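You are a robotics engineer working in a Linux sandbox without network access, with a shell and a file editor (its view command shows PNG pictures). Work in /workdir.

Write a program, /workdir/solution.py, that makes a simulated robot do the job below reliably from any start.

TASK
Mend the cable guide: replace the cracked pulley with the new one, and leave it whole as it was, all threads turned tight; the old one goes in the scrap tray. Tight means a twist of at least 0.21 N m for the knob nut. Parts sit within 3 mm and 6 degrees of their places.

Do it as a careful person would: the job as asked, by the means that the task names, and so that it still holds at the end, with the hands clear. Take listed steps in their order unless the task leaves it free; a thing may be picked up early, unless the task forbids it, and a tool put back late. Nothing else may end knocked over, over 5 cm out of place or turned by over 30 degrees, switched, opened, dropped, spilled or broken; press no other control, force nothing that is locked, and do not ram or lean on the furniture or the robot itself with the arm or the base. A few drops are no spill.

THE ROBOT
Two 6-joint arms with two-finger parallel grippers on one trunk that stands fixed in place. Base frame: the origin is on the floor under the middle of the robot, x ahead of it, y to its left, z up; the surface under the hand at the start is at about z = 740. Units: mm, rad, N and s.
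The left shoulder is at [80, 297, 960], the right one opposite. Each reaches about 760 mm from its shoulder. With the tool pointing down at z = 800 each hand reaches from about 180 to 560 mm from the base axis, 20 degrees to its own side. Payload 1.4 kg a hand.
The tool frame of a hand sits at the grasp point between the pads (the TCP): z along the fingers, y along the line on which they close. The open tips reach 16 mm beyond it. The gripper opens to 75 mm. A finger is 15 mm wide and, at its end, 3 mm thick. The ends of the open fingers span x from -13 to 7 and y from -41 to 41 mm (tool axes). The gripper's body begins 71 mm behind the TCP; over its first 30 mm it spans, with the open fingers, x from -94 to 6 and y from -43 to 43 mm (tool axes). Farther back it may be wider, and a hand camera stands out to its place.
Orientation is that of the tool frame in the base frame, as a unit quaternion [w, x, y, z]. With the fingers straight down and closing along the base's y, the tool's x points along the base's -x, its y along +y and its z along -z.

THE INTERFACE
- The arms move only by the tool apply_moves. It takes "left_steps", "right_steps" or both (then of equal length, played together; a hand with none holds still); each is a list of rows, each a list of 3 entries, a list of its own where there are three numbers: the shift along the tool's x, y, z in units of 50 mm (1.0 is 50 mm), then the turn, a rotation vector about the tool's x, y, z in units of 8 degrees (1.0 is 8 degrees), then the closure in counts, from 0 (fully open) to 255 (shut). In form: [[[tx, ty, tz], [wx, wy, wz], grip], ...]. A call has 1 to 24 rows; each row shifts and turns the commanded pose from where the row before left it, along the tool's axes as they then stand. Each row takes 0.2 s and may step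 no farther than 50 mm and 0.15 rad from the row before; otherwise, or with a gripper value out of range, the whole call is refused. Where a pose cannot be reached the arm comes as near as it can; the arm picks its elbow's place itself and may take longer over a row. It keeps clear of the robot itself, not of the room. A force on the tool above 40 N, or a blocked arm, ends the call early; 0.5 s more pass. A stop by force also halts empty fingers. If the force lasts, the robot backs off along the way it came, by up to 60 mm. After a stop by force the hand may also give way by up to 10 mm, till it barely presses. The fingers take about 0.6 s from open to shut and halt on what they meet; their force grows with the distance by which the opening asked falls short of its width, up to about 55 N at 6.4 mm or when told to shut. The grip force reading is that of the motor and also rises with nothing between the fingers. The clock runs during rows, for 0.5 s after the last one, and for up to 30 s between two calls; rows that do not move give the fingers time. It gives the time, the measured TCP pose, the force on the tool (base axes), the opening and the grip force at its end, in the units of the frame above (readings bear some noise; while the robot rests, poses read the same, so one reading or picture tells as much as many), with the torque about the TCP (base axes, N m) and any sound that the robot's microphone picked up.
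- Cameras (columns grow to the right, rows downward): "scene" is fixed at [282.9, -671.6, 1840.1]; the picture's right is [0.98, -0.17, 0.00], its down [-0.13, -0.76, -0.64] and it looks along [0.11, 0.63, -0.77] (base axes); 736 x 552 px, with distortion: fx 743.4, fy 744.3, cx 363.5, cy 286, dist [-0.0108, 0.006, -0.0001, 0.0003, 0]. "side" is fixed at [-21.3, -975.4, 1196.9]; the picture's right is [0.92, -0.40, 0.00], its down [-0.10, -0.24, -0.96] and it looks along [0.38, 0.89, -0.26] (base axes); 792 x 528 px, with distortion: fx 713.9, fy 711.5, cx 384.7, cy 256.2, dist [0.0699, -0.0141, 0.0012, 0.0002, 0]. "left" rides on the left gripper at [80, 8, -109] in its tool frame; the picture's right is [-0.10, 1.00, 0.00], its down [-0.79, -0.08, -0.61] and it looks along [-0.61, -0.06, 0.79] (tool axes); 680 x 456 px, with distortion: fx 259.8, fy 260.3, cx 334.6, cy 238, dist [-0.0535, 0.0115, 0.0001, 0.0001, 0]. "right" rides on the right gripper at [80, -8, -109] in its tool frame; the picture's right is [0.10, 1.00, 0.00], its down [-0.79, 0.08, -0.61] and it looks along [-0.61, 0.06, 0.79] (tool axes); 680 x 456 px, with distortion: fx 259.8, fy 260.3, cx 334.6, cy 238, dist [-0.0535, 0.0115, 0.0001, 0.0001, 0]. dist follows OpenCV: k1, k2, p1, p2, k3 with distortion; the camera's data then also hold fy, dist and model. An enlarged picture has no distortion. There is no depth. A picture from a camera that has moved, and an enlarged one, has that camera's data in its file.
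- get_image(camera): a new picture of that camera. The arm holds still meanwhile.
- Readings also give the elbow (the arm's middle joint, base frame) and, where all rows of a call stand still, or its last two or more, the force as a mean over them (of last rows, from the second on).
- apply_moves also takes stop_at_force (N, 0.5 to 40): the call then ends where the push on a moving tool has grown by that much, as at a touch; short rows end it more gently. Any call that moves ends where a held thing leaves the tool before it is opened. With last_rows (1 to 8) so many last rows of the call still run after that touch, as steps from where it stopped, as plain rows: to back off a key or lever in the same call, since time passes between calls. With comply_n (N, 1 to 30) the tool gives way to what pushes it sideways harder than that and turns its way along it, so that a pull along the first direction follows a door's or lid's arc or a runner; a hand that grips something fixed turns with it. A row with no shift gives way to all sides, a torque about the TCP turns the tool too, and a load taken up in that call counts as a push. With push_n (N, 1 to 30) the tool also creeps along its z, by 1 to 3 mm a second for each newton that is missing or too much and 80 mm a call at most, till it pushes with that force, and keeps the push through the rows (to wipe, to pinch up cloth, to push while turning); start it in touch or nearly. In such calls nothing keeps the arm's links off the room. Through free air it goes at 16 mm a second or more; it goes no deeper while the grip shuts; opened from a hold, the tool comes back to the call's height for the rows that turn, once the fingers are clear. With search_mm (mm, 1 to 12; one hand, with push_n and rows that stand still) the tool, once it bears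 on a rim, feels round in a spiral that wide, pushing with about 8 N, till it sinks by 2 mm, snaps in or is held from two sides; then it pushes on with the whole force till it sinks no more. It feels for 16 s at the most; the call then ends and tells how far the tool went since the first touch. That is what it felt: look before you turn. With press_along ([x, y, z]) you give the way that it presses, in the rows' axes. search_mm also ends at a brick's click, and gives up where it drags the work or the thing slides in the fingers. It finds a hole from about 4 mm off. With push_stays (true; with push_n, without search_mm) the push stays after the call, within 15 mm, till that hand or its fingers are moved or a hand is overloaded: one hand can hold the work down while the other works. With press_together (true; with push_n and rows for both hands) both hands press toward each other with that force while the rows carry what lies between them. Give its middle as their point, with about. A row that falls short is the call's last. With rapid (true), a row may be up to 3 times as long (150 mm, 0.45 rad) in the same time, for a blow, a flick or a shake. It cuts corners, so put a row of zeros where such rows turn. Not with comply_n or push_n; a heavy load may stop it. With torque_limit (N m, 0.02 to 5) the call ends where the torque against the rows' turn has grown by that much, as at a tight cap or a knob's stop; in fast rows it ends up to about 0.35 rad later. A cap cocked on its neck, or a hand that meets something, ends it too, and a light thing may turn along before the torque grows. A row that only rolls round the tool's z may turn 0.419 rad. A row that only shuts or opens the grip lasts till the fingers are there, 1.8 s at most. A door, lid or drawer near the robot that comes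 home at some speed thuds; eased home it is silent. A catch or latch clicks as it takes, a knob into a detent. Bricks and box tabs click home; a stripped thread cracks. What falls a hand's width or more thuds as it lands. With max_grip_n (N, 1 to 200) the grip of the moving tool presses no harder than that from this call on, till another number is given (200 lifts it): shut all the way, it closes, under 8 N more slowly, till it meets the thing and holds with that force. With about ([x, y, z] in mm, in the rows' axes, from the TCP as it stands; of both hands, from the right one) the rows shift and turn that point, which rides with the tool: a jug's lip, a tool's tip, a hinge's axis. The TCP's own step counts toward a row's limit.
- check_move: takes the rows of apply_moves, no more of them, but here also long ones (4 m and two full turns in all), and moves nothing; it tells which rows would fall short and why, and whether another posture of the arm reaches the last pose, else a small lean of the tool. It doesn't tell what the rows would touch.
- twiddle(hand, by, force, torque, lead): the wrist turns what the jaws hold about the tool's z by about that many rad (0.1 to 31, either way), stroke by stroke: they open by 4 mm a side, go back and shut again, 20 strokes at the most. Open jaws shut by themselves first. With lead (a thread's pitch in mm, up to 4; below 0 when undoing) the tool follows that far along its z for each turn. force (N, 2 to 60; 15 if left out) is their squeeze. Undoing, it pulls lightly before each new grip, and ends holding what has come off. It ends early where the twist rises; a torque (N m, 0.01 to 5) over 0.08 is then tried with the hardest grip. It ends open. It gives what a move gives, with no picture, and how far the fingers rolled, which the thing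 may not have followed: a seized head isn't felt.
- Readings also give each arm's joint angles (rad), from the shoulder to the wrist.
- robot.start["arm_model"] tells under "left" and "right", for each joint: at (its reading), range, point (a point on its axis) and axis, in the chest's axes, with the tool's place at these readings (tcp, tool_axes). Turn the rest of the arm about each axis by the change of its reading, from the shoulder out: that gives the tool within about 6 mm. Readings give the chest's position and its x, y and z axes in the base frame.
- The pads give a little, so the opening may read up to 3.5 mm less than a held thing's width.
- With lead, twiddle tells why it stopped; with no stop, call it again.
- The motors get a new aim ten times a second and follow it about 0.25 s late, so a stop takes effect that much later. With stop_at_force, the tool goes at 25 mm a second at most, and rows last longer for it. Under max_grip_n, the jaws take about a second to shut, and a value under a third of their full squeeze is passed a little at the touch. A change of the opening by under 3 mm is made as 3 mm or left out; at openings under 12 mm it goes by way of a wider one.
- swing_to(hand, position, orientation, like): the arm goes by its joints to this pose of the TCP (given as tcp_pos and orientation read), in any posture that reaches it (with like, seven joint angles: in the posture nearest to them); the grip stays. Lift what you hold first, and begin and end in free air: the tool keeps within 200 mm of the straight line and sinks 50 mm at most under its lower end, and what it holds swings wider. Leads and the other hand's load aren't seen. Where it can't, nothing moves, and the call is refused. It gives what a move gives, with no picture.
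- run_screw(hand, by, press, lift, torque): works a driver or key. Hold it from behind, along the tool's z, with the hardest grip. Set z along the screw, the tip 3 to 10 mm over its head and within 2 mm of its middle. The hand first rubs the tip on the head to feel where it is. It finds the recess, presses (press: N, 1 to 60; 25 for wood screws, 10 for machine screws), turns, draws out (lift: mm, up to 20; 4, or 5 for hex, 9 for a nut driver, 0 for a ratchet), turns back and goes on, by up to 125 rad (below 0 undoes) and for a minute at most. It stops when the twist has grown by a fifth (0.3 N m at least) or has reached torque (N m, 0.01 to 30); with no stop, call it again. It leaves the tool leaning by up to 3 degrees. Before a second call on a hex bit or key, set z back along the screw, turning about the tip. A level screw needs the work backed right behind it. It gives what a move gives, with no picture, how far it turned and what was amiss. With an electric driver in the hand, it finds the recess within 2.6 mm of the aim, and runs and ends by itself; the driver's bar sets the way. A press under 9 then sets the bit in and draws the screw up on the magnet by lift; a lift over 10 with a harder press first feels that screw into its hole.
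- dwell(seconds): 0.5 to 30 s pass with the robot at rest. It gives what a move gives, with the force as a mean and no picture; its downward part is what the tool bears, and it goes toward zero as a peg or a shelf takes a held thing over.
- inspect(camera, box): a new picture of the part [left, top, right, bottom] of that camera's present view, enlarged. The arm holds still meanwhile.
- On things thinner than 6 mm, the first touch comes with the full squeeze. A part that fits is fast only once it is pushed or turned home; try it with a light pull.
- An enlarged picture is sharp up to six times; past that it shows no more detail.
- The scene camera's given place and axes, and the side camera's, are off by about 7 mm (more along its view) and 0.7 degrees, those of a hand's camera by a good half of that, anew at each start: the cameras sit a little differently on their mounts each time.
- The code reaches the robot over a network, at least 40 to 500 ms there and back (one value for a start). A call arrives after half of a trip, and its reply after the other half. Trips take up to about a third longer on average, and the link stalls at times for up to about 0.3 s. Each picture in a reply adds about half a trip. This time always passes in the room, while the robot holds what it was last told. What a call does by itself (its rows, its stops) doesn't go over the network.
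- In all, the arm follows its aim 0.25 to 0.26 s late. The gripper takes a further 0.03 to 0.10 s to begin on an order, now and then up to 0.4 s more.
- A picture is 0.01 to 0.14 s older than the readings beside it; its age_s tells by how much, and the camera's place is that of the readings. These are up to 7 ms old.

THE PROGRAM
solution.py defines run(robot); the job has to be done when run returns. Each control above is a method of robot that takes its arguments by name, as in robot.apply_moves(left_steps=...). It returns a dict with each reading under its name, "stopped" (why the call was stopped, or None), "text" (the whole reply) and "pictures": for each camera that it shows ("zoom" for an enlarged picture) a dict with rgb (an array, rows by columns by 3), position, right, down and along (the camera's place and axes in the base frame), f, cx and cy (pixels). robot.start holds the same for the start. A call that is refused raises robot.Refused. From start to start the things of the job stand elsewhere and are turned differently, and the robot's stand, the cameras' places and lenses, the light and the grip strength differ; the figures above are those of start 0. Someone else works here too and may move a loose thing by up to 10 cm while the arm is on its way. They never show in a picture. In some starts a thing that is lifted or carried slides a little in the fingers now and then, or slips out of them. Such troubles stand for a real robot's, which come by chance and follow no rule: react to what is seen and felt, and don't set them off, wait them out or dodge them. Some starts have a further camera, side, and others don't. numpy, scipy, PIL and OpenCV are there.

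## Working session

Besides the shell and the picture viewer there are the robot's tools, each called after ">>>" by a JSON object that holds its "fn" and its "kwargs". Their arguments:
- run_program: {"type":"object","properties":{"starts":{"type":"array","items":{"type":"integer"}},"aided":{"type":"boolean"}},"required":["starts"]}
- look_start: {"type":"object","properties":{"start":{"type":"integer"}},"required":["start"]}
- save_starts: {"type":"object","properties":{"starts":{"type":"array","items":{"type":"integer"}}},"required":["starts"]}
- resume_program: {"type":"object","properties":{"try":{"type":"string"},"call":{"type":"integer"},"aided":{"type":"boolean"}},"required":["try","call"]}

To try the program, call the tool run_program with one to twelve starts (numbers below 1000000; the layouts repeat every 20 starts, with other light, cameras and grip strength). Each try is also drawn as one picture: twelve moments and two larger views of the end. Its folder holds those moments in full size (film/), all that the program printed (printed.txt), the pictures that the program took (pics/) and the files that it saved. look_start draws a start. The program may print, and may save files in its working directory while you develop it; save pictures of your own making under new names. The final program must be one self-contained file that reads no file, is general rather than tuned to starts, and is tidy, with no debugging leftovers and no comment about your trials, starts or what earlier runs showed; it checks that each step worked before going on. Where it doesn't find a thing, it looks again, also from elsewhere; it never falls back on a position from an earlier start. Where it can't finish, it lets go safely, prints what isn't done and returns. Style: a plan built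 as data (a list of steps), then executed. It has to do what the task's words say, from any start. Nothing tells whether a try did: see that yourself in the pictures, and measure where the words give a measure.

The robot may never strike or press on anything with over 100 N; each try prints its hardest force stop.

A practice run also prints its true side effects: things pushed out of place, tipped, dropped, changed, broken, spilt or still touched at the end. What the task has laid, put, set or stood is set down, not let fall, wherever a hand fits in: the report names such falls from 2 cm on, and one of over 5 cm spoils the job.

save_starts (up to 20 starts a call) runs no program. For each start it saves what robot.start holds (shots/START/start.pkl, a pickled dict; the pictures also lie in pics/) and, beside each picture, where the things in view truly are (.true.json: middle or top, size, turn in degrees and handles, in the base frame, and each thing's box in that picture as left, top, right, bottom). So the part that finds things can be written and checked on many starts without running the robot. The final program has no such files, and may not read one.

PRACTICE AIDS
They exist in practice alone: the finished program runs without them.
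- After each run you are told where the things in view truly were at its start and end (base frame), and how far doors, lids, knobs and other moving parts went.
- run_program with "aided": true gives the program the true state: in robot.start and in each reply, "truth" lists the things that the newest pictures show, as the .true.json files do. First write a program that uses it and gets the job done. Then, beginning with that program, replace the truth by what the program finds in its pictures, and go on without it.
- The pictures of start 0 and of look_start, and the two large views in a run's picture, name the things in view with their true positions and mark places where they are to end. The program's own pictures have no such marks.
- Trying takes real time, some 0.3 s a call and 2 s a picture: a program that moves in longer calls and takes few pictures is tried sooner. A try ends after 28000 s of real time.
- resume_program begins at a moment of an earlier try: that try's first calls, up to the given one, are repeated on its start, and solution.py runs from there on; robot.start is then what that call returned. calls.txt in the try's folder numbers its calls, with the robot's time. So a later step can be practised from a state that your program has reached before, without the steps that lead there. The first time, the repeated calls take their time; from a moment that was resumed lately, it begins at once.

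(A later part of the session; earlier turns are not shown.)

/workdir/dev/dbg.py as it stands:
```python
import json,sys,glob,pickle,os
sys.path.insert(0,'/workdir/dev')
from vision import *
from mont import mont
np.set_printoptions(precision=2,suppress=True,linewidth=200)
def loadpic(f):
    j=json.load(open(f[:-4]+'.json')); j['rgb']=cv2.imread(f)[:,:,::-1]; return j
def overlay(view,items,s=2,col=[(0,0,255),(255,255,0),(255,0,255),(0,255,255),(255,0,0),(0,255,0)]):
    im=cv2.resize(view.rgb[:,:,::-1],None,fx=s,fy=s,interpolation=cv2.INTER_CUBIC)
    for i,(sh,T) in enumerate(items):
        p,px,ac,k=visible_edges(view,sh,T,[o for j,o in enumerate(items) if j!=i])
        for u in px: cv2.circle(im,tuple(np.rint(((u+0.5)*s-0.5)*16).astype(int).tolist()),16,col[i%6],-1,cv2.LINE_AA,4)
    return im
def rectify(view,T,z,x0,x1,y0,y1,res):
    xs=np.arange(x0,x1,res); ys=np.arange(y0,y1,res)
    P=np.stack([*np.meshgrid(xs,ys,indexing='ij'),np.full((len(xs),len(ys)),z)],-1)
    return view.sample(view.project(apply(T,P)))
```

```bash
cd /workdir; grep -h -E "RESULT|Trace|Error" runs/019_start*/log.txt | cut -c1-60 | paste - - -; grep fuse runs/019_start14/log.txt | head -4;  grep fuse runs/019_start0/log.txt | tail -4; grep -E "steer|dipped" runs/019_start14/log.txt | cut -c1-150 | head -50
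```

```text
  22    0   RESULT [-0.5  0.3] 0.6 [-0.3 -0.2 -0. ] h 0.7	  31    0   RESULT [-0.1  0.3] 0.3 [-0.5 -0.2  0.1] h 1.0	  50    0   RESULT [0.1 0. ] 0.1 [-0.6 -0.6 -0. ] h 1.6
  66    0   RESULT [ 0.  -0.1] 0.1 [-0.9 -0.3  0. ] h 2.7	  76    0   RESULT [0.  0.1] 0.1 [ 0. -1.  0.] h 0.3	  90    0   RESULT [-0.2  0.4] 0.4 [-0.4 -1.   0. ] h -0.4
 105    0   RESULT [ 0.1 -0.4] 0.4 [-0.2 -1.2  0.2] h 1.4	 112    0   RESULT [-0.1  0.2] 0.2 [ 0.2 -0.9  0.1] h -0.4	 121    0   RESULT [-0.5  0.2] 0.5 [ 0.1 -0.7  0. ] h 1.0
 128    0   RESULT [0.  0.1] 0.1 [-0.5 -0.5 -0. ] h -0.9	 134    0   RESULT [-0.1 -0.1] 0.1 [-0.6 -0.7 -0. ] h -0.2	 145    0   RESULT [-0.2 -0.1] 0.2 [-0.2 -1.   0. ] h -0.9
  21    0   RESULT [-0.3 -0. ] 0.3 [ 0.1 -0.2 -0.1] h 0.5	  25    0   RESULT [0.2 0.1] 0.3 [ 0.1 -0.2 -0. ] h 0.8	  39    0   RESULT [0.4 0.2] 0.4 [ 0.1 -0.7 -0.1] h 0.1
  55    0   RESULT [-0.2 -0.1] 0.2 [ 0.1 -0.1 -0. ] h -0.3	  67    0   RESULT [ 0.2 -0. ] 0.2 [ 0.7 -0.8  0. ] h 0.5	  76    0   RESULT [-0.5  0. ] 0.6 [ 0.4 -0.8 -0.2] h 1.1
  93    0   RESULT [ 0.1 -0.4] 0.4 [ 0.  -1.3 -0.1] h 0.4	 100    0   RESULT [ 0.1 -0.3] 0.3 [ 0.4 -1.  -0.1] h -0.8	 104    0   RESULT [ 0.5 -0.2] 0.5 [ 0.3 -1.  -0.1] h 0.3
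 112    0   RESULT [-0.3 -0.4] 0.5 [-0.  -0.6  0.1] h -1.7	 118    0   RESULT [ 0.4 -0.1] 0.5 [-0.1 -1.  -0.2] h 2.2	 126    0   RESULT [-0.5 -0.4] 0.6 [ 0.2 -0.9 -0.1] h -0.8
  22    0   RESULT [ 0.3 -0.2] 0.4 [-0.6 -0.4  0.1] h -0.5	  30    0   RESULT [-0.   0.2] 0.2 [-0.8 -0.2  0.1] h -1.0	  38    0   RESULT [-0.4  0.1] 0.4 [-0.9 -0.5  0.3] h -2.5
  46    0   RESULT [0.4 0. ] 0.4 [-1.3 -0.1 -0.1] h -0.1	  52    0   RESULT [-0.2 -0. ] 0.2 [-0.5 -0.8  0.1] h -0.6	  58    0   RESULT [-0.4  0.1] 0.4 [-1.  -0.7  0. ] h -2.8
  82    0   RESULT [0.7 0.2] 0.7 [-0.2 -1.5  0. ] h 1.1	  90    0   RESULT [0.2 0.4] 0.4 [-0.1 -1.1  0.1] h 0.3	  96    0   RESULT [-0.1 -0.5] 0.5 [-0.4 -0.8  0.1] h 1.1
 105    0   RESULT [-0.1 -0.2] 0.3 [-0.8 -0.5  0. ] h -0.9	 119    0   RESULT [-0.3 -0.2] 0.3 [-0.8 -0.7 -0. ] h -0.7	 125    0   RESULT [-0.2  0. ] 0.2 [-0.5 -1.  -0. ] h -0.6
  15    0     fuse [ 0.1  0.5 -0.3 -0.5  0.1 -0.1] [ 0.7 -0.1 -0.8 -0.6  0.1 -0.3]
  19    0     fuse [ 0.5  0.  -0.7 -0.6  0.1 -0.2] [-0.2  0.7 -0.4 -0.7 -0.4 -0.3]
  23    0     fuse [-0.2 -0.1 -0.4 -0.3  0.4 -0.2] [-0.7 -0.8 -1.1 -1.4  0.3 -0.3]
  27    0     fuse [ 0.7 -0.2 -0.2 -0.  -0.1  0.1] [ 0.3  0.1 -0.6 -0.6 -0.8 -0.1]
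 132    0     fuse [-1.3 -0.5  0.   0.3  0.3 -0.2] [ 0.1 -0.5  0.3  0.6  0.5 -0.8]
 136    0     fuse [-0.8 -0.2  0.3  0.3  0.2 -0.3] [-0.2  0.6  1.   0.4 -0.2  0.2]
 141    0     fuse [-0.6 -0.2 -0.  -0.1  0.1 -0.2] [ 0.5  0.2 -0.1  0.2 -0.1 -0.1]
 143    0     fuse [-0.6 -0.5  0.6  0.6  0.1 -0.2] [ 0.  -0.1  0.3 -0.1 -0.5 -0.4]
  16   31     steer [-1.3 -0.7] [  2.3  -1.4  -0.6 -12.5   3.3  -2.6] want [-10.4  -1.8  -3. ] lag [24.2 13.   9.6]
  17   33     steer [0.5 1.4] [-0.6  0.3 -1.1 10.7  1.8 -2.3] want [ 5.7 -1.9 -0.3] lag [18.  13.7  0.7]
  18   35     steer [-0.1  0.2] [-0.  -0.1 -0.2 -4.7 -2.6  2. ] want [-5.1 -3.7  1.9] lag [18.7 13.4  9.5]
  20   37     dipped [-0.3  0.1] [-0.2  6.1  0.3 -1.2 -2.5 -1.5]
  24   41     dipped [0.3 0.2] [ 1.   2.4  1.3 -0.3 -0.3  0.9]
  28   46     steer [-2.2 -2.1] [ 1.8  1.2 -0.2 -6.7 -4.8  4.9] want [ 2.4 -5.9  1.8] lag [30.5 13.8  6.5]
  29   48     steer [0.6 0.5] [-1.2  0.8 -1.2 15.8 -1.4 -3. ] want [11.7  0.3 -3.1] lag [23.7 -0.1  7.1]
  30   50     steer [0.4 0.4] [-1.4 -0.6  0.3 -1.  -1.2 -1.5] want [-3.1  0.2 -0.1] lag [22.4  1.2 -1.9]
  31   52     steer [1.7 1.5] [ 2.3 -0.2 -0.9  7.   1.3  0. ] want [-2.1  0.2  1.4] lag [17.8 -0.1  8.5]
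  33   55     steer [-0.4 -0.4] [ 0.3 -0.1 -1.5 -8.5 -0.1  3.3] want [-8.6 -0.2  1.4] lag [20.3 -0.1  7.6]
  34   57     steer [0.4 0.5] [-0.5 -0.4  0.4  4.5  0.4 -3.2] want [ 2.2 -0.1 -1.9] lag [17.9 -0.5  9.3]
  35   59     steer [-1.9 -1.7] [ -1.7  -0.4  -0.8 -11.4  -0.2   2.1] want [-2.3 -0.2  1.4] lag [27.5 -0.2  8.3]
  36   61     steer [0.2 0.3] [-0.   0.7 -0.5 11.3 -0.8 -1.9] want [ 9.7 -0.1 -0.7] lag [24.1  0.6 -0.5]
  38   63     dipped [0.4 0.3] [ 0.5 14.5  0.4  0.6  0.1 -0.3]
  42   68     steer [-0.5  0.1] [ 1.3  1.7 -0.2 -9.6  8.7  0. ] want [-9.6  5.6  0.1] lag [25.6 11.6 -2.5]
  43   70     steer [0.5 0.5] [-2.2  0.2 -1.   5.3 -2.2 -1.1] want [ 1.4 -2.2  0.1] lag [21.4 12.  -1.4]
  44   72     steer [0.7 0.7] [ 1.3 -0.3 -0.1  0.9 -1.6  0.8] want [-3.   0.   1.1] lag [18.2 -1.  -3.2]
  45   74     steer [1.5 1.3] [-1.3 -0.3 -0.1  4.1 -0.2  0.6] want [-3.8  0.   0.4] lag [16.7 -0.8 -3.1]
  47   77     steer [-0.9 -0.7] [ 0.9  0.4 -0.3 -9.4 -0.7 -0.4] want [-6.7 -0.4 -0.1] lag [22.2 -0.2 -2.1]
  48   79     steer [0.8 0.8] [-0.2 -0.1 -0.7  9.4  0.9 -0.2] want [ 4.3 -0.4  0.2] lag [16.4 -1.1 -2.2]
  49   81     steer [-0.9 -0.7] [-1.3 -0.7 -0.1 -8.5 -0.7  0.4] want [-4.3 -0.4  0.5] lag [21.5 -0.3 -2.9]
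  50   83     steer [-0.6 -0.4] [ 2.  -0.2  0.1  1.4 -0.2  0.1] want [ 4.3 -0.4  0. ] lag [23.5 -0.1 -2.5]
  52   86     steer [-0.2 -0.1] [-1.4 -0.4  0.6  3.6  0.   0.1] want [ 3.9 -0.4  0.2] lag [23.9 -0.6 -2.5]
  54   88     dipped [-0.1 -0. ] [ 1.1 15.9  0.4 -0.1  0.7  0.1]
  58   92     steer [0.7 0. ] [-0.7  1.1  0.2 17.3  0.5 -0.2] want [14.8  1.7 -0.4] lag [21.7 14.3 -2.3]
  59   95     steer [-0.5  0.4] [ 1.1  0.5 -0.4 -2.3  6.2  0.2] want [-2.1  2.3 -0.2] lag [22.3 10.5 -2.6]
  60   97     steer [ 0.2 -0.7] [-0.   0.1 -0.7 -1.2 -7.3  0.4] want [ 0.4 -3.9 -0.4] lag [ 4.  14.7 -2.8]
  61   99     steer [-0.6  0.2] [-0.9 -0.6  0.1 -0.7  6.5 -0.7] want [ 1.1  3.4 -0.8] lag [ 4.8 11.  -1.7]
  63  101     steer [-0.1 -0.6] [ 0.9  0.3 -0.3  3.2 -4.7  0.7] want [ 2.3 -3.  -0. ] lag [23.8 13.3 -3.1]
  64  104     steer [ 0.2 -0. ] [-0.8  0.1 -0.5  2.7  0.9 -0.5] want [ 1.7  1.7 -0.7] lag [23.7 13.7 -2. ]
  66  106     dipped [0.3 0. ] [-0.3 14.8  0.5 -0.5 -1.6  0.5]
  70  110     steer [0.  0.7] [ 0.5  1.2  0.2 -2.   0.   0.3] want [-4.5 -5.1  1.1] lag [22.  12.6 -2.8]
  71  113     steer [-0.4 -0.4] [-1.2 -0.5  0.  -4.  -3.2 -1.5] want [-1.9 -2.7  0.8] lag [24.6 13.6 -1. ]
  72  115     steer [0.4 0.3] [ 1.2 -1.  -0.   4.3 -1.5  0.6] want [2.2 0.5 2.3] lag [22.1 -0.1 10.1]
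  73  117     steer [0.1 0.1] [-0.5  0.6 -0.8 -1.   0.  -0.2] want [-2.1  0.5  1.7] lag [21.4 -0.1 12.7]
  75  119     dipped [-0.5  0. ] [-0.5  2.5 -0.7  0.3 -1.2 -1.3]
  82  130     steer [-0.   0.8] [ -6.5  -3.2   1.8  14.5 -13.8  -0.6] want [  9.6 -18.4  -0.2] lag [19.4 11.2  1.3]
  83  132     steer [-0.1 -0.3] [ 1.4  1.  -1.1 -3.  -4.4 -0.5] want [-1.9 -3.4 -0.5] lag [20.8 12.5  1.3]
  84  134     steer [-0.1 -0.3] [-1.1  0.1 -0.5 -1.1 -2.6 -0.4] want [1.1 1.  0.1] lag [ 1.8 -1.1  1.2]
  85  136     steer [-0.1 -0.3] [ 0.4 -0.4  0.2 -0.6  0.6  0.2] want [1.1 1.  0.5] lag [ 2.4 -1.7  0.6]
  87  138     steer [1.2 0.3] [-2.4 -1.6  1.8 10.1  2.6 -0.7] want [2.1 3.4 1. ] lag [16.3 15.6  1.5]
  88  141     steer [-1.2 -0.6] [ 2.2  0.1 -0.7 -9.8  5.7  4.9] want [-4.3  3.   1.6] lag [22.6 12.3  9.9]
  89  143     steer [0.3 0.6] [-0.6  0.6 -0.8  7.5 -1.  -0.6] want [ 5.5 -2.6 -3.2] lag [19.4 11.3  7.9]
  90  145     steer [0.6 0.1] [-1.6 -0.2 -0.1 -0.3 -3.2 -2.5] want [-2.1 -1.6 -2.7] lag [18.  13.2 12.7]
  92  147     dipped [ 0.1 -0.3] [-0.1 17.7  1.6  0.1 -0.7 -1.5]
  96  152     steer [-0.3  0.7] [-2.9  1.6  0.3  3.1 14.9 -0. ] want [-1.   9.   0.5] lag [2.2 9.  0.6]
  97  154     steer [0.2 0.1] [-0.  -0.6  0.3 -1.  -4.5 -0.6] want [-1.  -3.9  0.5] lag [ 3.2 10.4  1.1]
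  99  156     dipped [ 0.2 -0.1] [ 0.6 19.5  1.1  2.4 -2.4  0.8]
 103  160     dipped [ 0.5 -0.1] [-1.1  0.2  1.8  0.   0.3  0.2]
 107  165     steer [-0.5 -0.5] [-2.8  0.3  2.5 -9.  -1.5  0.1] want [-7.8 -0.1  0.7] lag [25.3 -2.2  0.5]
```

```bash
cd /workdir; grep -B6 -A22 "left the tool" runs/012_start4/log.txt | cut -c1-200 | head -60; grep -B4 -A6 "left the tool" runs/012_start9/log.txt | cut -c1-200 | head -30; awk '/STEP 10/,/STEP 11/' runs/014_start4/log.txt | cut -c1-220 | head -32
```

```text
 203    0   locate right nut 0.75 112 [396.4 -77.4 753. ] tilt 0.1 like 0.74 (-0.54, 0.43)
 203    0 STEP 5 set_aside cover bar wall 860
 207    0   look 0.64 368 [-0.4  0.9  0.2] [ 0.1 -0.1 -0.1] [0.2 0.2 0.2]
 209    0   look 0.66 332 [0.5 0.2 0.5] [-0.1 -0.2 -0. ] [0.2 0.2 0.2]
 213  441   at grasp [ 0.1  0.9 -0.6]
 216    0   load cover bar 0.61 216 [ 3.4 -0.1 18.5] [-0.2  0.8 -0.2] [-0.1  0.2 -0. ] 32.9
 217  449   !! apply_moves stopped in row 6 (left hand): the held thing left the tool; the commanded pose is now the measured one
 217  449 Traceback (most recent call last):
  File "solution.py", line 1569, in run
    else: getattr(job,PLAN[i][0])(*PLAN[i][1:])
          ~~~~~~~~~~~~~~~~~~~~~~~^^^^^^^^^^^^^^
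  File "solution.py", line 1404, in set_aside
    self.put_by(arm, arm)
    ~~~~~~~~~~~^^^^^^^^^^
  File "solution.py", line 1278, in put_by
    return self.put(arm, place)
           ~~~~~~~~^^^^^^^^^^^^
  File "solution.py", line 1256, in put
    self.travel(arm, raised(self.needed(self.release_for(arm, place, tray), arm, part), 40))
    ~~~~~~~~~~~^^^^^^^^^^^^^^^^^^^^^^^^^^^^^^^^^^^^^^^^^^^^^^^^^^^^^^^^^^^^^^^^^^^^^^^^^^^^^
  File "solution.py", line 1148, in travel
    self.move(arm, start, *arm.sweep(start, end), target, speed=130)
    ~~~~~~~~~^^^^^^^^^^^^^^^^^^^^^^^^^^^^^^^^^^^^^^^^^^^^^^^^^^^^^^^
  File "solution.py", line 1131, in move
    raise Missing(part)
<run_path>.Missing: the cover bar is not where it was

 222    0   look 0.64 376 [-0.4  1.6 -0.8] [0.1 0.1 0.1] [0.2 0.2 0.2]
 224    0   look 0.63 334 [0.5 0.7 0.5] [-0.1 -0.2  0.1] [0.2 0.2 0.2]
 226  550   at grasp [ 0.2  0.1 -0.4]
 229    0   load cover bar 0.72 218 [ 1.  -0.1 19.1] [-0.1 -0.7 -0.6] [-0.1  0.2 -0. ] 33.0
 230  559   !! apply_moves stopped in row 6 (left hand): the held thing left the tool; the commanded pose is now the measured one
 230  559 Traceback (most recent call last):
  File "solution.py", line 1569, in run
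    else: getattr(job,PLAN[i][0])(*PLAN[i][1:])
          ~~~~~~~~~~~~~~~~~~~~~~~^^^^^^^^^^^^^^
  File "solution.py", line 1404, in set_aside
    self.put_by(arm, arm)
 265    0 STEP 10 mount new pulley wall 1409
 269    0   locate new pulley 0.12 166 [471.1 339.4 761.6] tilt 4.8 like 0.09 (-0.96, 0.07)
 269    0   TROUBLE the new pulley is not where it was
 273    0   look 0.70 426 [ 0.5 -1.6  1.7] [ 0.2 -0.3 -0.2] [0.3 0.3 0.5]
 274    0   sight new pulley [(0.77, array([440., 329.]), (0.66, 0.44)), (0.49, array([435., 331.]), (0.53, 0.4)), (0.4, array([440., 335.]), (0.45, 0.38)), (0.37, array([438., 324.]), (0.54, 0.39))]
 276    0   locate new pulley 0.80 163 [439.2 329.7 754.5] tilt 0.4 like 0.91 (0.01, 0.38)
 279    0   locate new pulley 0.83 163 [439.4 329.9 755.2] tilt 0.5 like 0.97 (0.16, 0.38)
 281    0   locate new pulley 0.85 163 [439.7 330.7 755.6] tilt 0.5 like 0.91 (0.01, 0.38)
 286  592   at grasp [-0.9 -0.2 -0.3]
 289    0   load new pulley 0.80 144 [ 2.8 -0.  18.1] [ 0.1 -0.   0.8] [-0. -0. -0.] 50.8
 290    0   load new pulley 0.80 144 [ 2.8  0.  18. ] [-0.1  0.   0.1] [-0.  0.  0.] 50.8
 290    0   held [ 0.9 -0.   2.2] 11.7
 290    0   carry [33. 33. 33. 33. 33. 33. 33. 42. 49. 49. 62. 76. 90. 97. 97. 97. 97. 97. 97. 90.]
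 293    0   look 0.75 352 [1.2 0.4 0.1] [-0.2  0.2  0.2] [0.2 0.2 0.2]
 295    0   look 0.77 352 [0.3 0.2 0.4] [0.  0.  0.2] [0.2 0.2 0.2]
 296    0   load new pulley 0.71 144 [ 2.7  0.  19.3] [ 0.2 -0.4 -1.2] [-0.1  0.2  0. ] 50.5
 296    0   align [-1.7  0.5  1.9] [ 0.  -0.2 -0.2]
 303    0   look 0.75 368 [-0.4  0.2 -0.9] [ 0.   0.1 -0.2] [0.2 0.2 0.2]
 303    0   align [ 0.9 -0.7  1.4] [ 0.1 -0.4  0.2]
 310    0   look 0.76 365 [-0.2 -0.2  0.1] [-0.1  0.1  0.1] [0.2 0.2 0.2]
 310    0   align [ 0.2  0.1 -1. ] [-0.2 -0.3  0. ]
 311  626   down 37.3 [-2.2  1.7 -1.6] [-1.4  0.2  4.9]
 312  628   down 31.299999999999997 [-2.1  1.4 -7.4] [-0.9  0.8  7.9]
 313    0   look 0.77 351 [ 0.6 -0.4  0.9] [-0.1 -0.1  0.1] [0.2 0.2 0.2]
 314    0   load new pulley 0.69 144 [ 2.6 -0.  19.4] [ 0.  -0.1 -0.1] [-0.  -0.1  0. ] 50.5
 314    0   on top 0.5288438704626088 [-2.5  1.9 -0.5]
 317    0   look 0.76 371 [-0.7  0.5 -1.5] [ 0.1  0.2 -0. ] [0.2 0.2 0.2]
 318    0   load new pulley 0.69 144 [ 2.6 -0.  19.4] [ 0. -0. -0.] [-0.  0.  0.] 50.5
 318    0   align [0.5 0.  2.3] [0.  0.  0.1]
 319  635   down 37.3 [-0.4  0.5 -0.8] [-7.9  5.7  1. ]
 320  637   down 31.299999999999997 [-0.2  0.3 -5.6] [-0.7  1.3  5.2]
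 321    0   look 0.76 363 [ 0.4 -0.1  1.1] [-0.  -0.1 -0.1] [0.2 0.2 0.2]
```

```bash
cd /workdir; awk '/STEP 10/,/STEP 11/' runs/014_start12/log.txt | cut -c1-220 | head -24;  awk '/STEP 10/,/STEP 11/' runs/014_start14/log.txt | cut -c1-220 | head -18; for s in 0 4 9 12 14; do awk '/STEP 1 /,/STEP 3/' runs/014_start$s/log.txt | cut -c1-220 | grep -E "look|no frame|tray|locate"; echo; done; sed -n 124,130p runs/014_start0/calls.txt
```

```text
 261    0 STEP 10 mount new pulley wall 1344
 265    0   locate new pulley 0.88 164 [475.9 488.2 748.8] tilt 16.2 like 0.98 (0.45, 0.36)
 267    0   locate new pulley 0.87 163 [475.8 489.1 748.9] tilt 16.2 like 0.98 (0.43, 0.36)
 272  571   at grasp [-8.6 -4.  -5.4]
 275    0   load new pulley 0.85 154 [12.6 -0.4 24.9] [-0.1 -0.3  0.7] [-0.6 -0.3  0.1] 50.2
 276    0   load new pulley 0.85 154 [12.6 -0.4 24.8] [-0.  -0.   0.1] [-0.1 -0.   0. ] 50.2
 276    0   held [ 7.7  4.6 11.1] 12.6
 276    0   carry [49. 49. 49. 45. 45. 45. 45. 49. 49. 53. 53. 53. 53. 49. 49. 53. 53. 46. 41. 45.]
 279    0   look 0.74 266 [-3.3  0.2 -0.3] [ 0.  -0.7  0.5] [1.  0.4 0.8]
 280    0   load new pulley 0.84 154 [12.7 -0.4 24.8] [-0.  0.  0.] [-0. -0.  0.] 50.2
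 282  587   set down [ 2.6 -1.5 -1. ]
 285    0   locate new pulley 0.85 163 [327.1 264.  753.4] tilt 0.3 like 0.87 (-0.07, 0.35)
 288    0   look 0.74 287 [-0.6 -0.8 -0.7] [ 0.2 -0.5  0.1] [0.8 0.4 0.7]
 289    0   locate new pulley 0.83 163 [326.6 262.7 753.6] tilt 0.3 like 0.87 (-0.07, 0.36)
 291    0   look 0.77 218 [ 0.1  0.  -0.9] [ 0.  -0.3  0.3] [1.  0.4 0.7]
 292    0   locate new pulley 0.84 163 [326.7 262.7 753.2] tilt 0.1 like 0.69 (-0.3, 0.38)
 294  604   at grasp [ 0.3 -0.1  0.4]
 297    0   load new pulley 0.83 142 [ 1.1  0.  18.2] [-0.  0.  0.] [ 0.1 -0.2  0. ] 50.8
 297    0   carry [34. 33. 37. 41. 48. 62. 76. 90. 97. 97. 97. 90. 81.]
 299    0   look 0.66 376 [ 1.1 -0.8  1.5] [-0.2  0.  -0.3] [0.2 0.2 0.3]
 301    0   look 0.66 382 [-0.4  0.2 -0.6] [ 0.1  0.2 -0.1] [0.2 0.2 0.2]
 302    0   load new pulley 0.72 142 [ 1.1 -0.  18.3] [-0.  -0.  -0.1] [0. 0. 0.] 50.8
 302    0   align [1.8 1.  0.5] [ 0.1 -0.   0.1]
 309    0   look 0.67 382 [-0.5  0.5 -0.4] [ 0.2  0.2 -0. ] [0.2 0.2 0.2]
 261    0 STEP 10 mount new pulley wall 1308
 265    0   look 0.63 228 [ 1.3 -0.3 -3.2] [-0.2  0.3 -0.2] [0.6 0.7 0.7]
 266    0   locate new pulley 0.82 161 [427.8 279.8 750.2] tilt 22.3 like 0.95 (0.08, 0.35)
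 268    0   locate new pulley 0.80 163 [428.3 279.8 750.2] tilt 22.2 like 0.75 (-0.23, 0.37)
 273  565   at grasp [-1.4  0.  -1.6]
 276    0   load new pulley 0.78 146 [ 3.5 -0.1 21.9] [0.2 0.1 0.5] [-0.6  0.1 -0. ] 50.4
 276    0   carry [45. 45. 45. 45. 45. 45. 45. 45. 49. 49. 49. 49. 49. 45. 49. 49. 45. 45. 38. 40.]
 279    0   load new pulley 0.67 146 [ 3.5 -0.1 21.8] [-0.   0.1  0.1] [ 0.   0.1 -0. ] 50.4
 281  581   set down [-0.1  0.4  1.4]
 284    0   locate new pulley 0.82 163 [268.3  49.  752.4] tilt 0.3 like 0.70 (-0.29, 0.34)
 288    0   look 0.65 250 [-0.8 -2.1  0.5] [-0.2  0.6  0.7] [0.3 0.4 0.3]
 289    0   locate new pulley 0.83 163 [269.6  49.7 754.2] tilt 0.5 like 0.70 (-0.29, 0.34)
 291    0   look 0.60 227 [-0.2 -1.1  0.1] [-0.3  0.   0.4] [0.4 0.5 0.4]
 292    0   locate new pulley 0.80 163 [269.6  49.8 754.2] tilt 0.5 like 0.60 (-0.41, 0.35)
 294  608   at grasp [0.2 0.5 0. ]
 297    0   load new pulley 0.84 147 [ 2.2  0.2 18.1] [-0.3 -0.5  0.7] [ 0.2  0.2 -0. ] 50.8
 298    0   load new pulley 0.83 147 [ 2.3  0.2 18. ] [-0.  -0.1  0. ] [-0.  0.  0.] 50.8
 298    0   held [-0.2  0.4  2.1] 11.0
  10    0   look 0.87 308 [ 5.8 -3.3 -2.6] [-0.9  0.2  0.5] [0.5 0.4 0.7]
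  13    0   locate new pulley 0.83 163 [562.1 440.7 755.1] tilt 0.3 like 0.97 (0.13, 0.36)
  13    0 STEP 2 search_tray wall 50
  15    0   look 0.85 298 [-0.4 -2.6 -0.5] [-0.1  0.  -0.1] [0.5 0.4 0.7]
  16    0   tray [[   0.34  -10.36 -138.08   -1.57]]
  20    0   look 0.74 363 [  7.8 -13.4  -2.7] [-2.1  1.1 -1.5] [0.7 0.6 0.7]
  22    0   look 0.81 382 [ 1.4 -1.5  0. ] [ 0.   0.3 -0.3] [0.3 0.2 0.3]
  24    0   look 0.76 271 [ 0.6 -2.7 -2.2] [-0.5 -0.3  0.1] [0.5 0.5 0.5]
  26    0   look 0.79 366 [ 0.3 -0.2 -3. ] [ 0.7  0.3 -0.3] [0.5 0.3 0.6]
  27    0   tray [[ 0.9  24.16 10.36  0.  ]]

  10    0   no frame 0.23 312
  13    0   locate new pulley 0.77 163 [459.9 330.4 761.6] tilt 1.0 like 0.98 (0.17, 0.37)
  13    0 STEP 2 search_tray wall 50
  15    0   no frame 0.23 366
  16    0   tray [[   0.31   13.81 -136.35   -1.57]]
  20    0   look 0.87 356 [-5.9 -6.  -1.9] [ 0.4 -0.6  4.7] [0.4 0.4 0.3]
  22    0   look 0.84 364 [ 1.1 -2.9  0.1] [ 0.1 -0.4 -0.3] [0.3 0.3 0.3]
  24    0   look 0.77 325 [ 0.4 -4.1 -0.9] [-0.  -0.6 -0.2] [0.3 0.3 0.2]
  26    0   look 0.78 394 [10.  -3.5  0.5] [-0.8 -0.1  0.1] [0.4 0.3 0.6]
  27    0   tray [[ 0.97 25.89  8.63  0.  ]]

  10    0   look 0.79 390 [-7.9  1.2 -5.1] [-0.5  1.   0.2] [0.4 0.3 0.5]
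  13    0   locate new pulley 0.80 166 [339.8 394.9 743.4] tilt 0.4 like 1.00 (0.27, 0.34)
  13    0 STEP 2 search_tray wall 56
  15    0   look 0.82 388 [-0.4 -2.8  0. ] [-0.1  0.1 -0.4] [0.4 0.3 0.5]
  16    0   tray [[   0.29  -10.36 -136.35   -1.57]]
  20    0   look 0.88 357 [ 6.   4.1 -0.2] [-1.1 -1.4  8.2] [0.4 0.4 0.3]
  22    0   look 0.85 364 [ 1.3 -0.3  0. ] [ 0.5 -0.5 -0.1] [0.3 0.3 0.3]
  24    0   look 0.85 297 [ 0.2 -2.1 -0.3] [-0.2 -0.6 -0.2] [0.4 0.3 0.2]
  26    0   look 0.83 343 [-10.4  -4.3   1.8] [ 0.4 -0.3 -0.2] [0.5 0.3 0.6]
  27    0   tray [[ 0.95 24.16  8.63  0.  ]]

  10    0   look 0.89 211 [16.5 -1.1 -3. ] [0.4 0.5 0.1] [0.5 0.6 0.7]
  13    0   locate new pulley 0.90 167 [473.8 489.  750.3] tilt 16.2 like 0.97 (0.16, 0.37)
  13    0 STEP 2 search_tray wall 49
  15    0   look 0.85 296 [ 0.7 -3.6 -0.1] [ 0.2  0.2 -0.4] [0.5 0.4 0.7]
  16    0   tray [[   0.32   17.26 -139.81   -1.57]]
  20    0   look 0.87 253 [-7.  18.1  1.9] [-1.5 -4.3 -2.3] [0.9 1.  0.9]
  22    0   look 0.79 385 [-1.9 -3.8 -3.2] [-0.3 -0.  -0. ] [0.3 0.2 0.3]
  24    0   look 0.78 282 [-3.1 -1.9 -1.3] [-0.4 -0.1 -0. ] [0.5 0.4 0.3]
  26    0   look 0.85 350 [-13.6  -2.8  -3.3] [ 1.3  0.6 -0.2] [0.5 0.4 0.6]
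  27    0   tray [[ 0.9  24.16  8.63  0.  ]]

  14    0   look 0.85 383 [ 8.2 12.8 -3.5] [ 5.5  0.  -1.5] [0.4 0.5 0.4]
  16    0   look 0.80 285 [ 2.3 -0.6 -1.2] [ 0.5 -0.9  0.2] [0.4 0.3 0.2]
  18    0   look 0.74 371 [ 1.7 -3.4  0.1] [ 0.1 -0.8  0.2] [0.3 0.3 0.3]
  20    0   look 0.72 441 [-3.7  2.8 -6.6] [0.1 0.9 0. ] [0.4 0.3 0.6]
  23    0   locate new pulley 0.80 166 [428.  280.6 751.8] tilt 22.2 like 0.84 (-0.11, 0.35)
  23    0 STEP 2 search_tray wall 86
  25    0   look 0.79 392 [-0.7 -1.4  0.1] [-0.   0.2 -0.3] [0.4 0.3 0.6]
  26    0   tray [[  0.23 127.72  -6.9   -1.57]]
  29    0   look 0.82 293 [ 7.7  1.9 -4. ] [ 0.2  0.4 -0.1] [0.5 0.4 0.7]
  30    0   tray [[ 0.95 24.16  8.63  0.  ]]

124 290.2 s apply_moves
125 290.4 s inspect
126 292.6 s apply_moves
127 294.1 s apply_moves
128 296.1 s apply_moves
129 297.6 s apply_moves
130 300.1 s apply_moves
```

```bash
cd /workdir; python3 dev/ov.py 014_start12 265 267 275 276; sed -n 264,275p runs/014_start12/calls.txt
```

```text
264 558.3 s apply_moves
265 558.4 s inspect
266 561.6 s apply_moves
267 561.7 s inspect
268 565.0 s apply_moves
269 567.1 s apply_moves
270 568.5 s apply_moves
271 569.9 s apply_moves
272 571.2 s apply_moves
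273 573.0 s apply_moves
274 575.6 s apply_moves
275 575.7 s inspect
```

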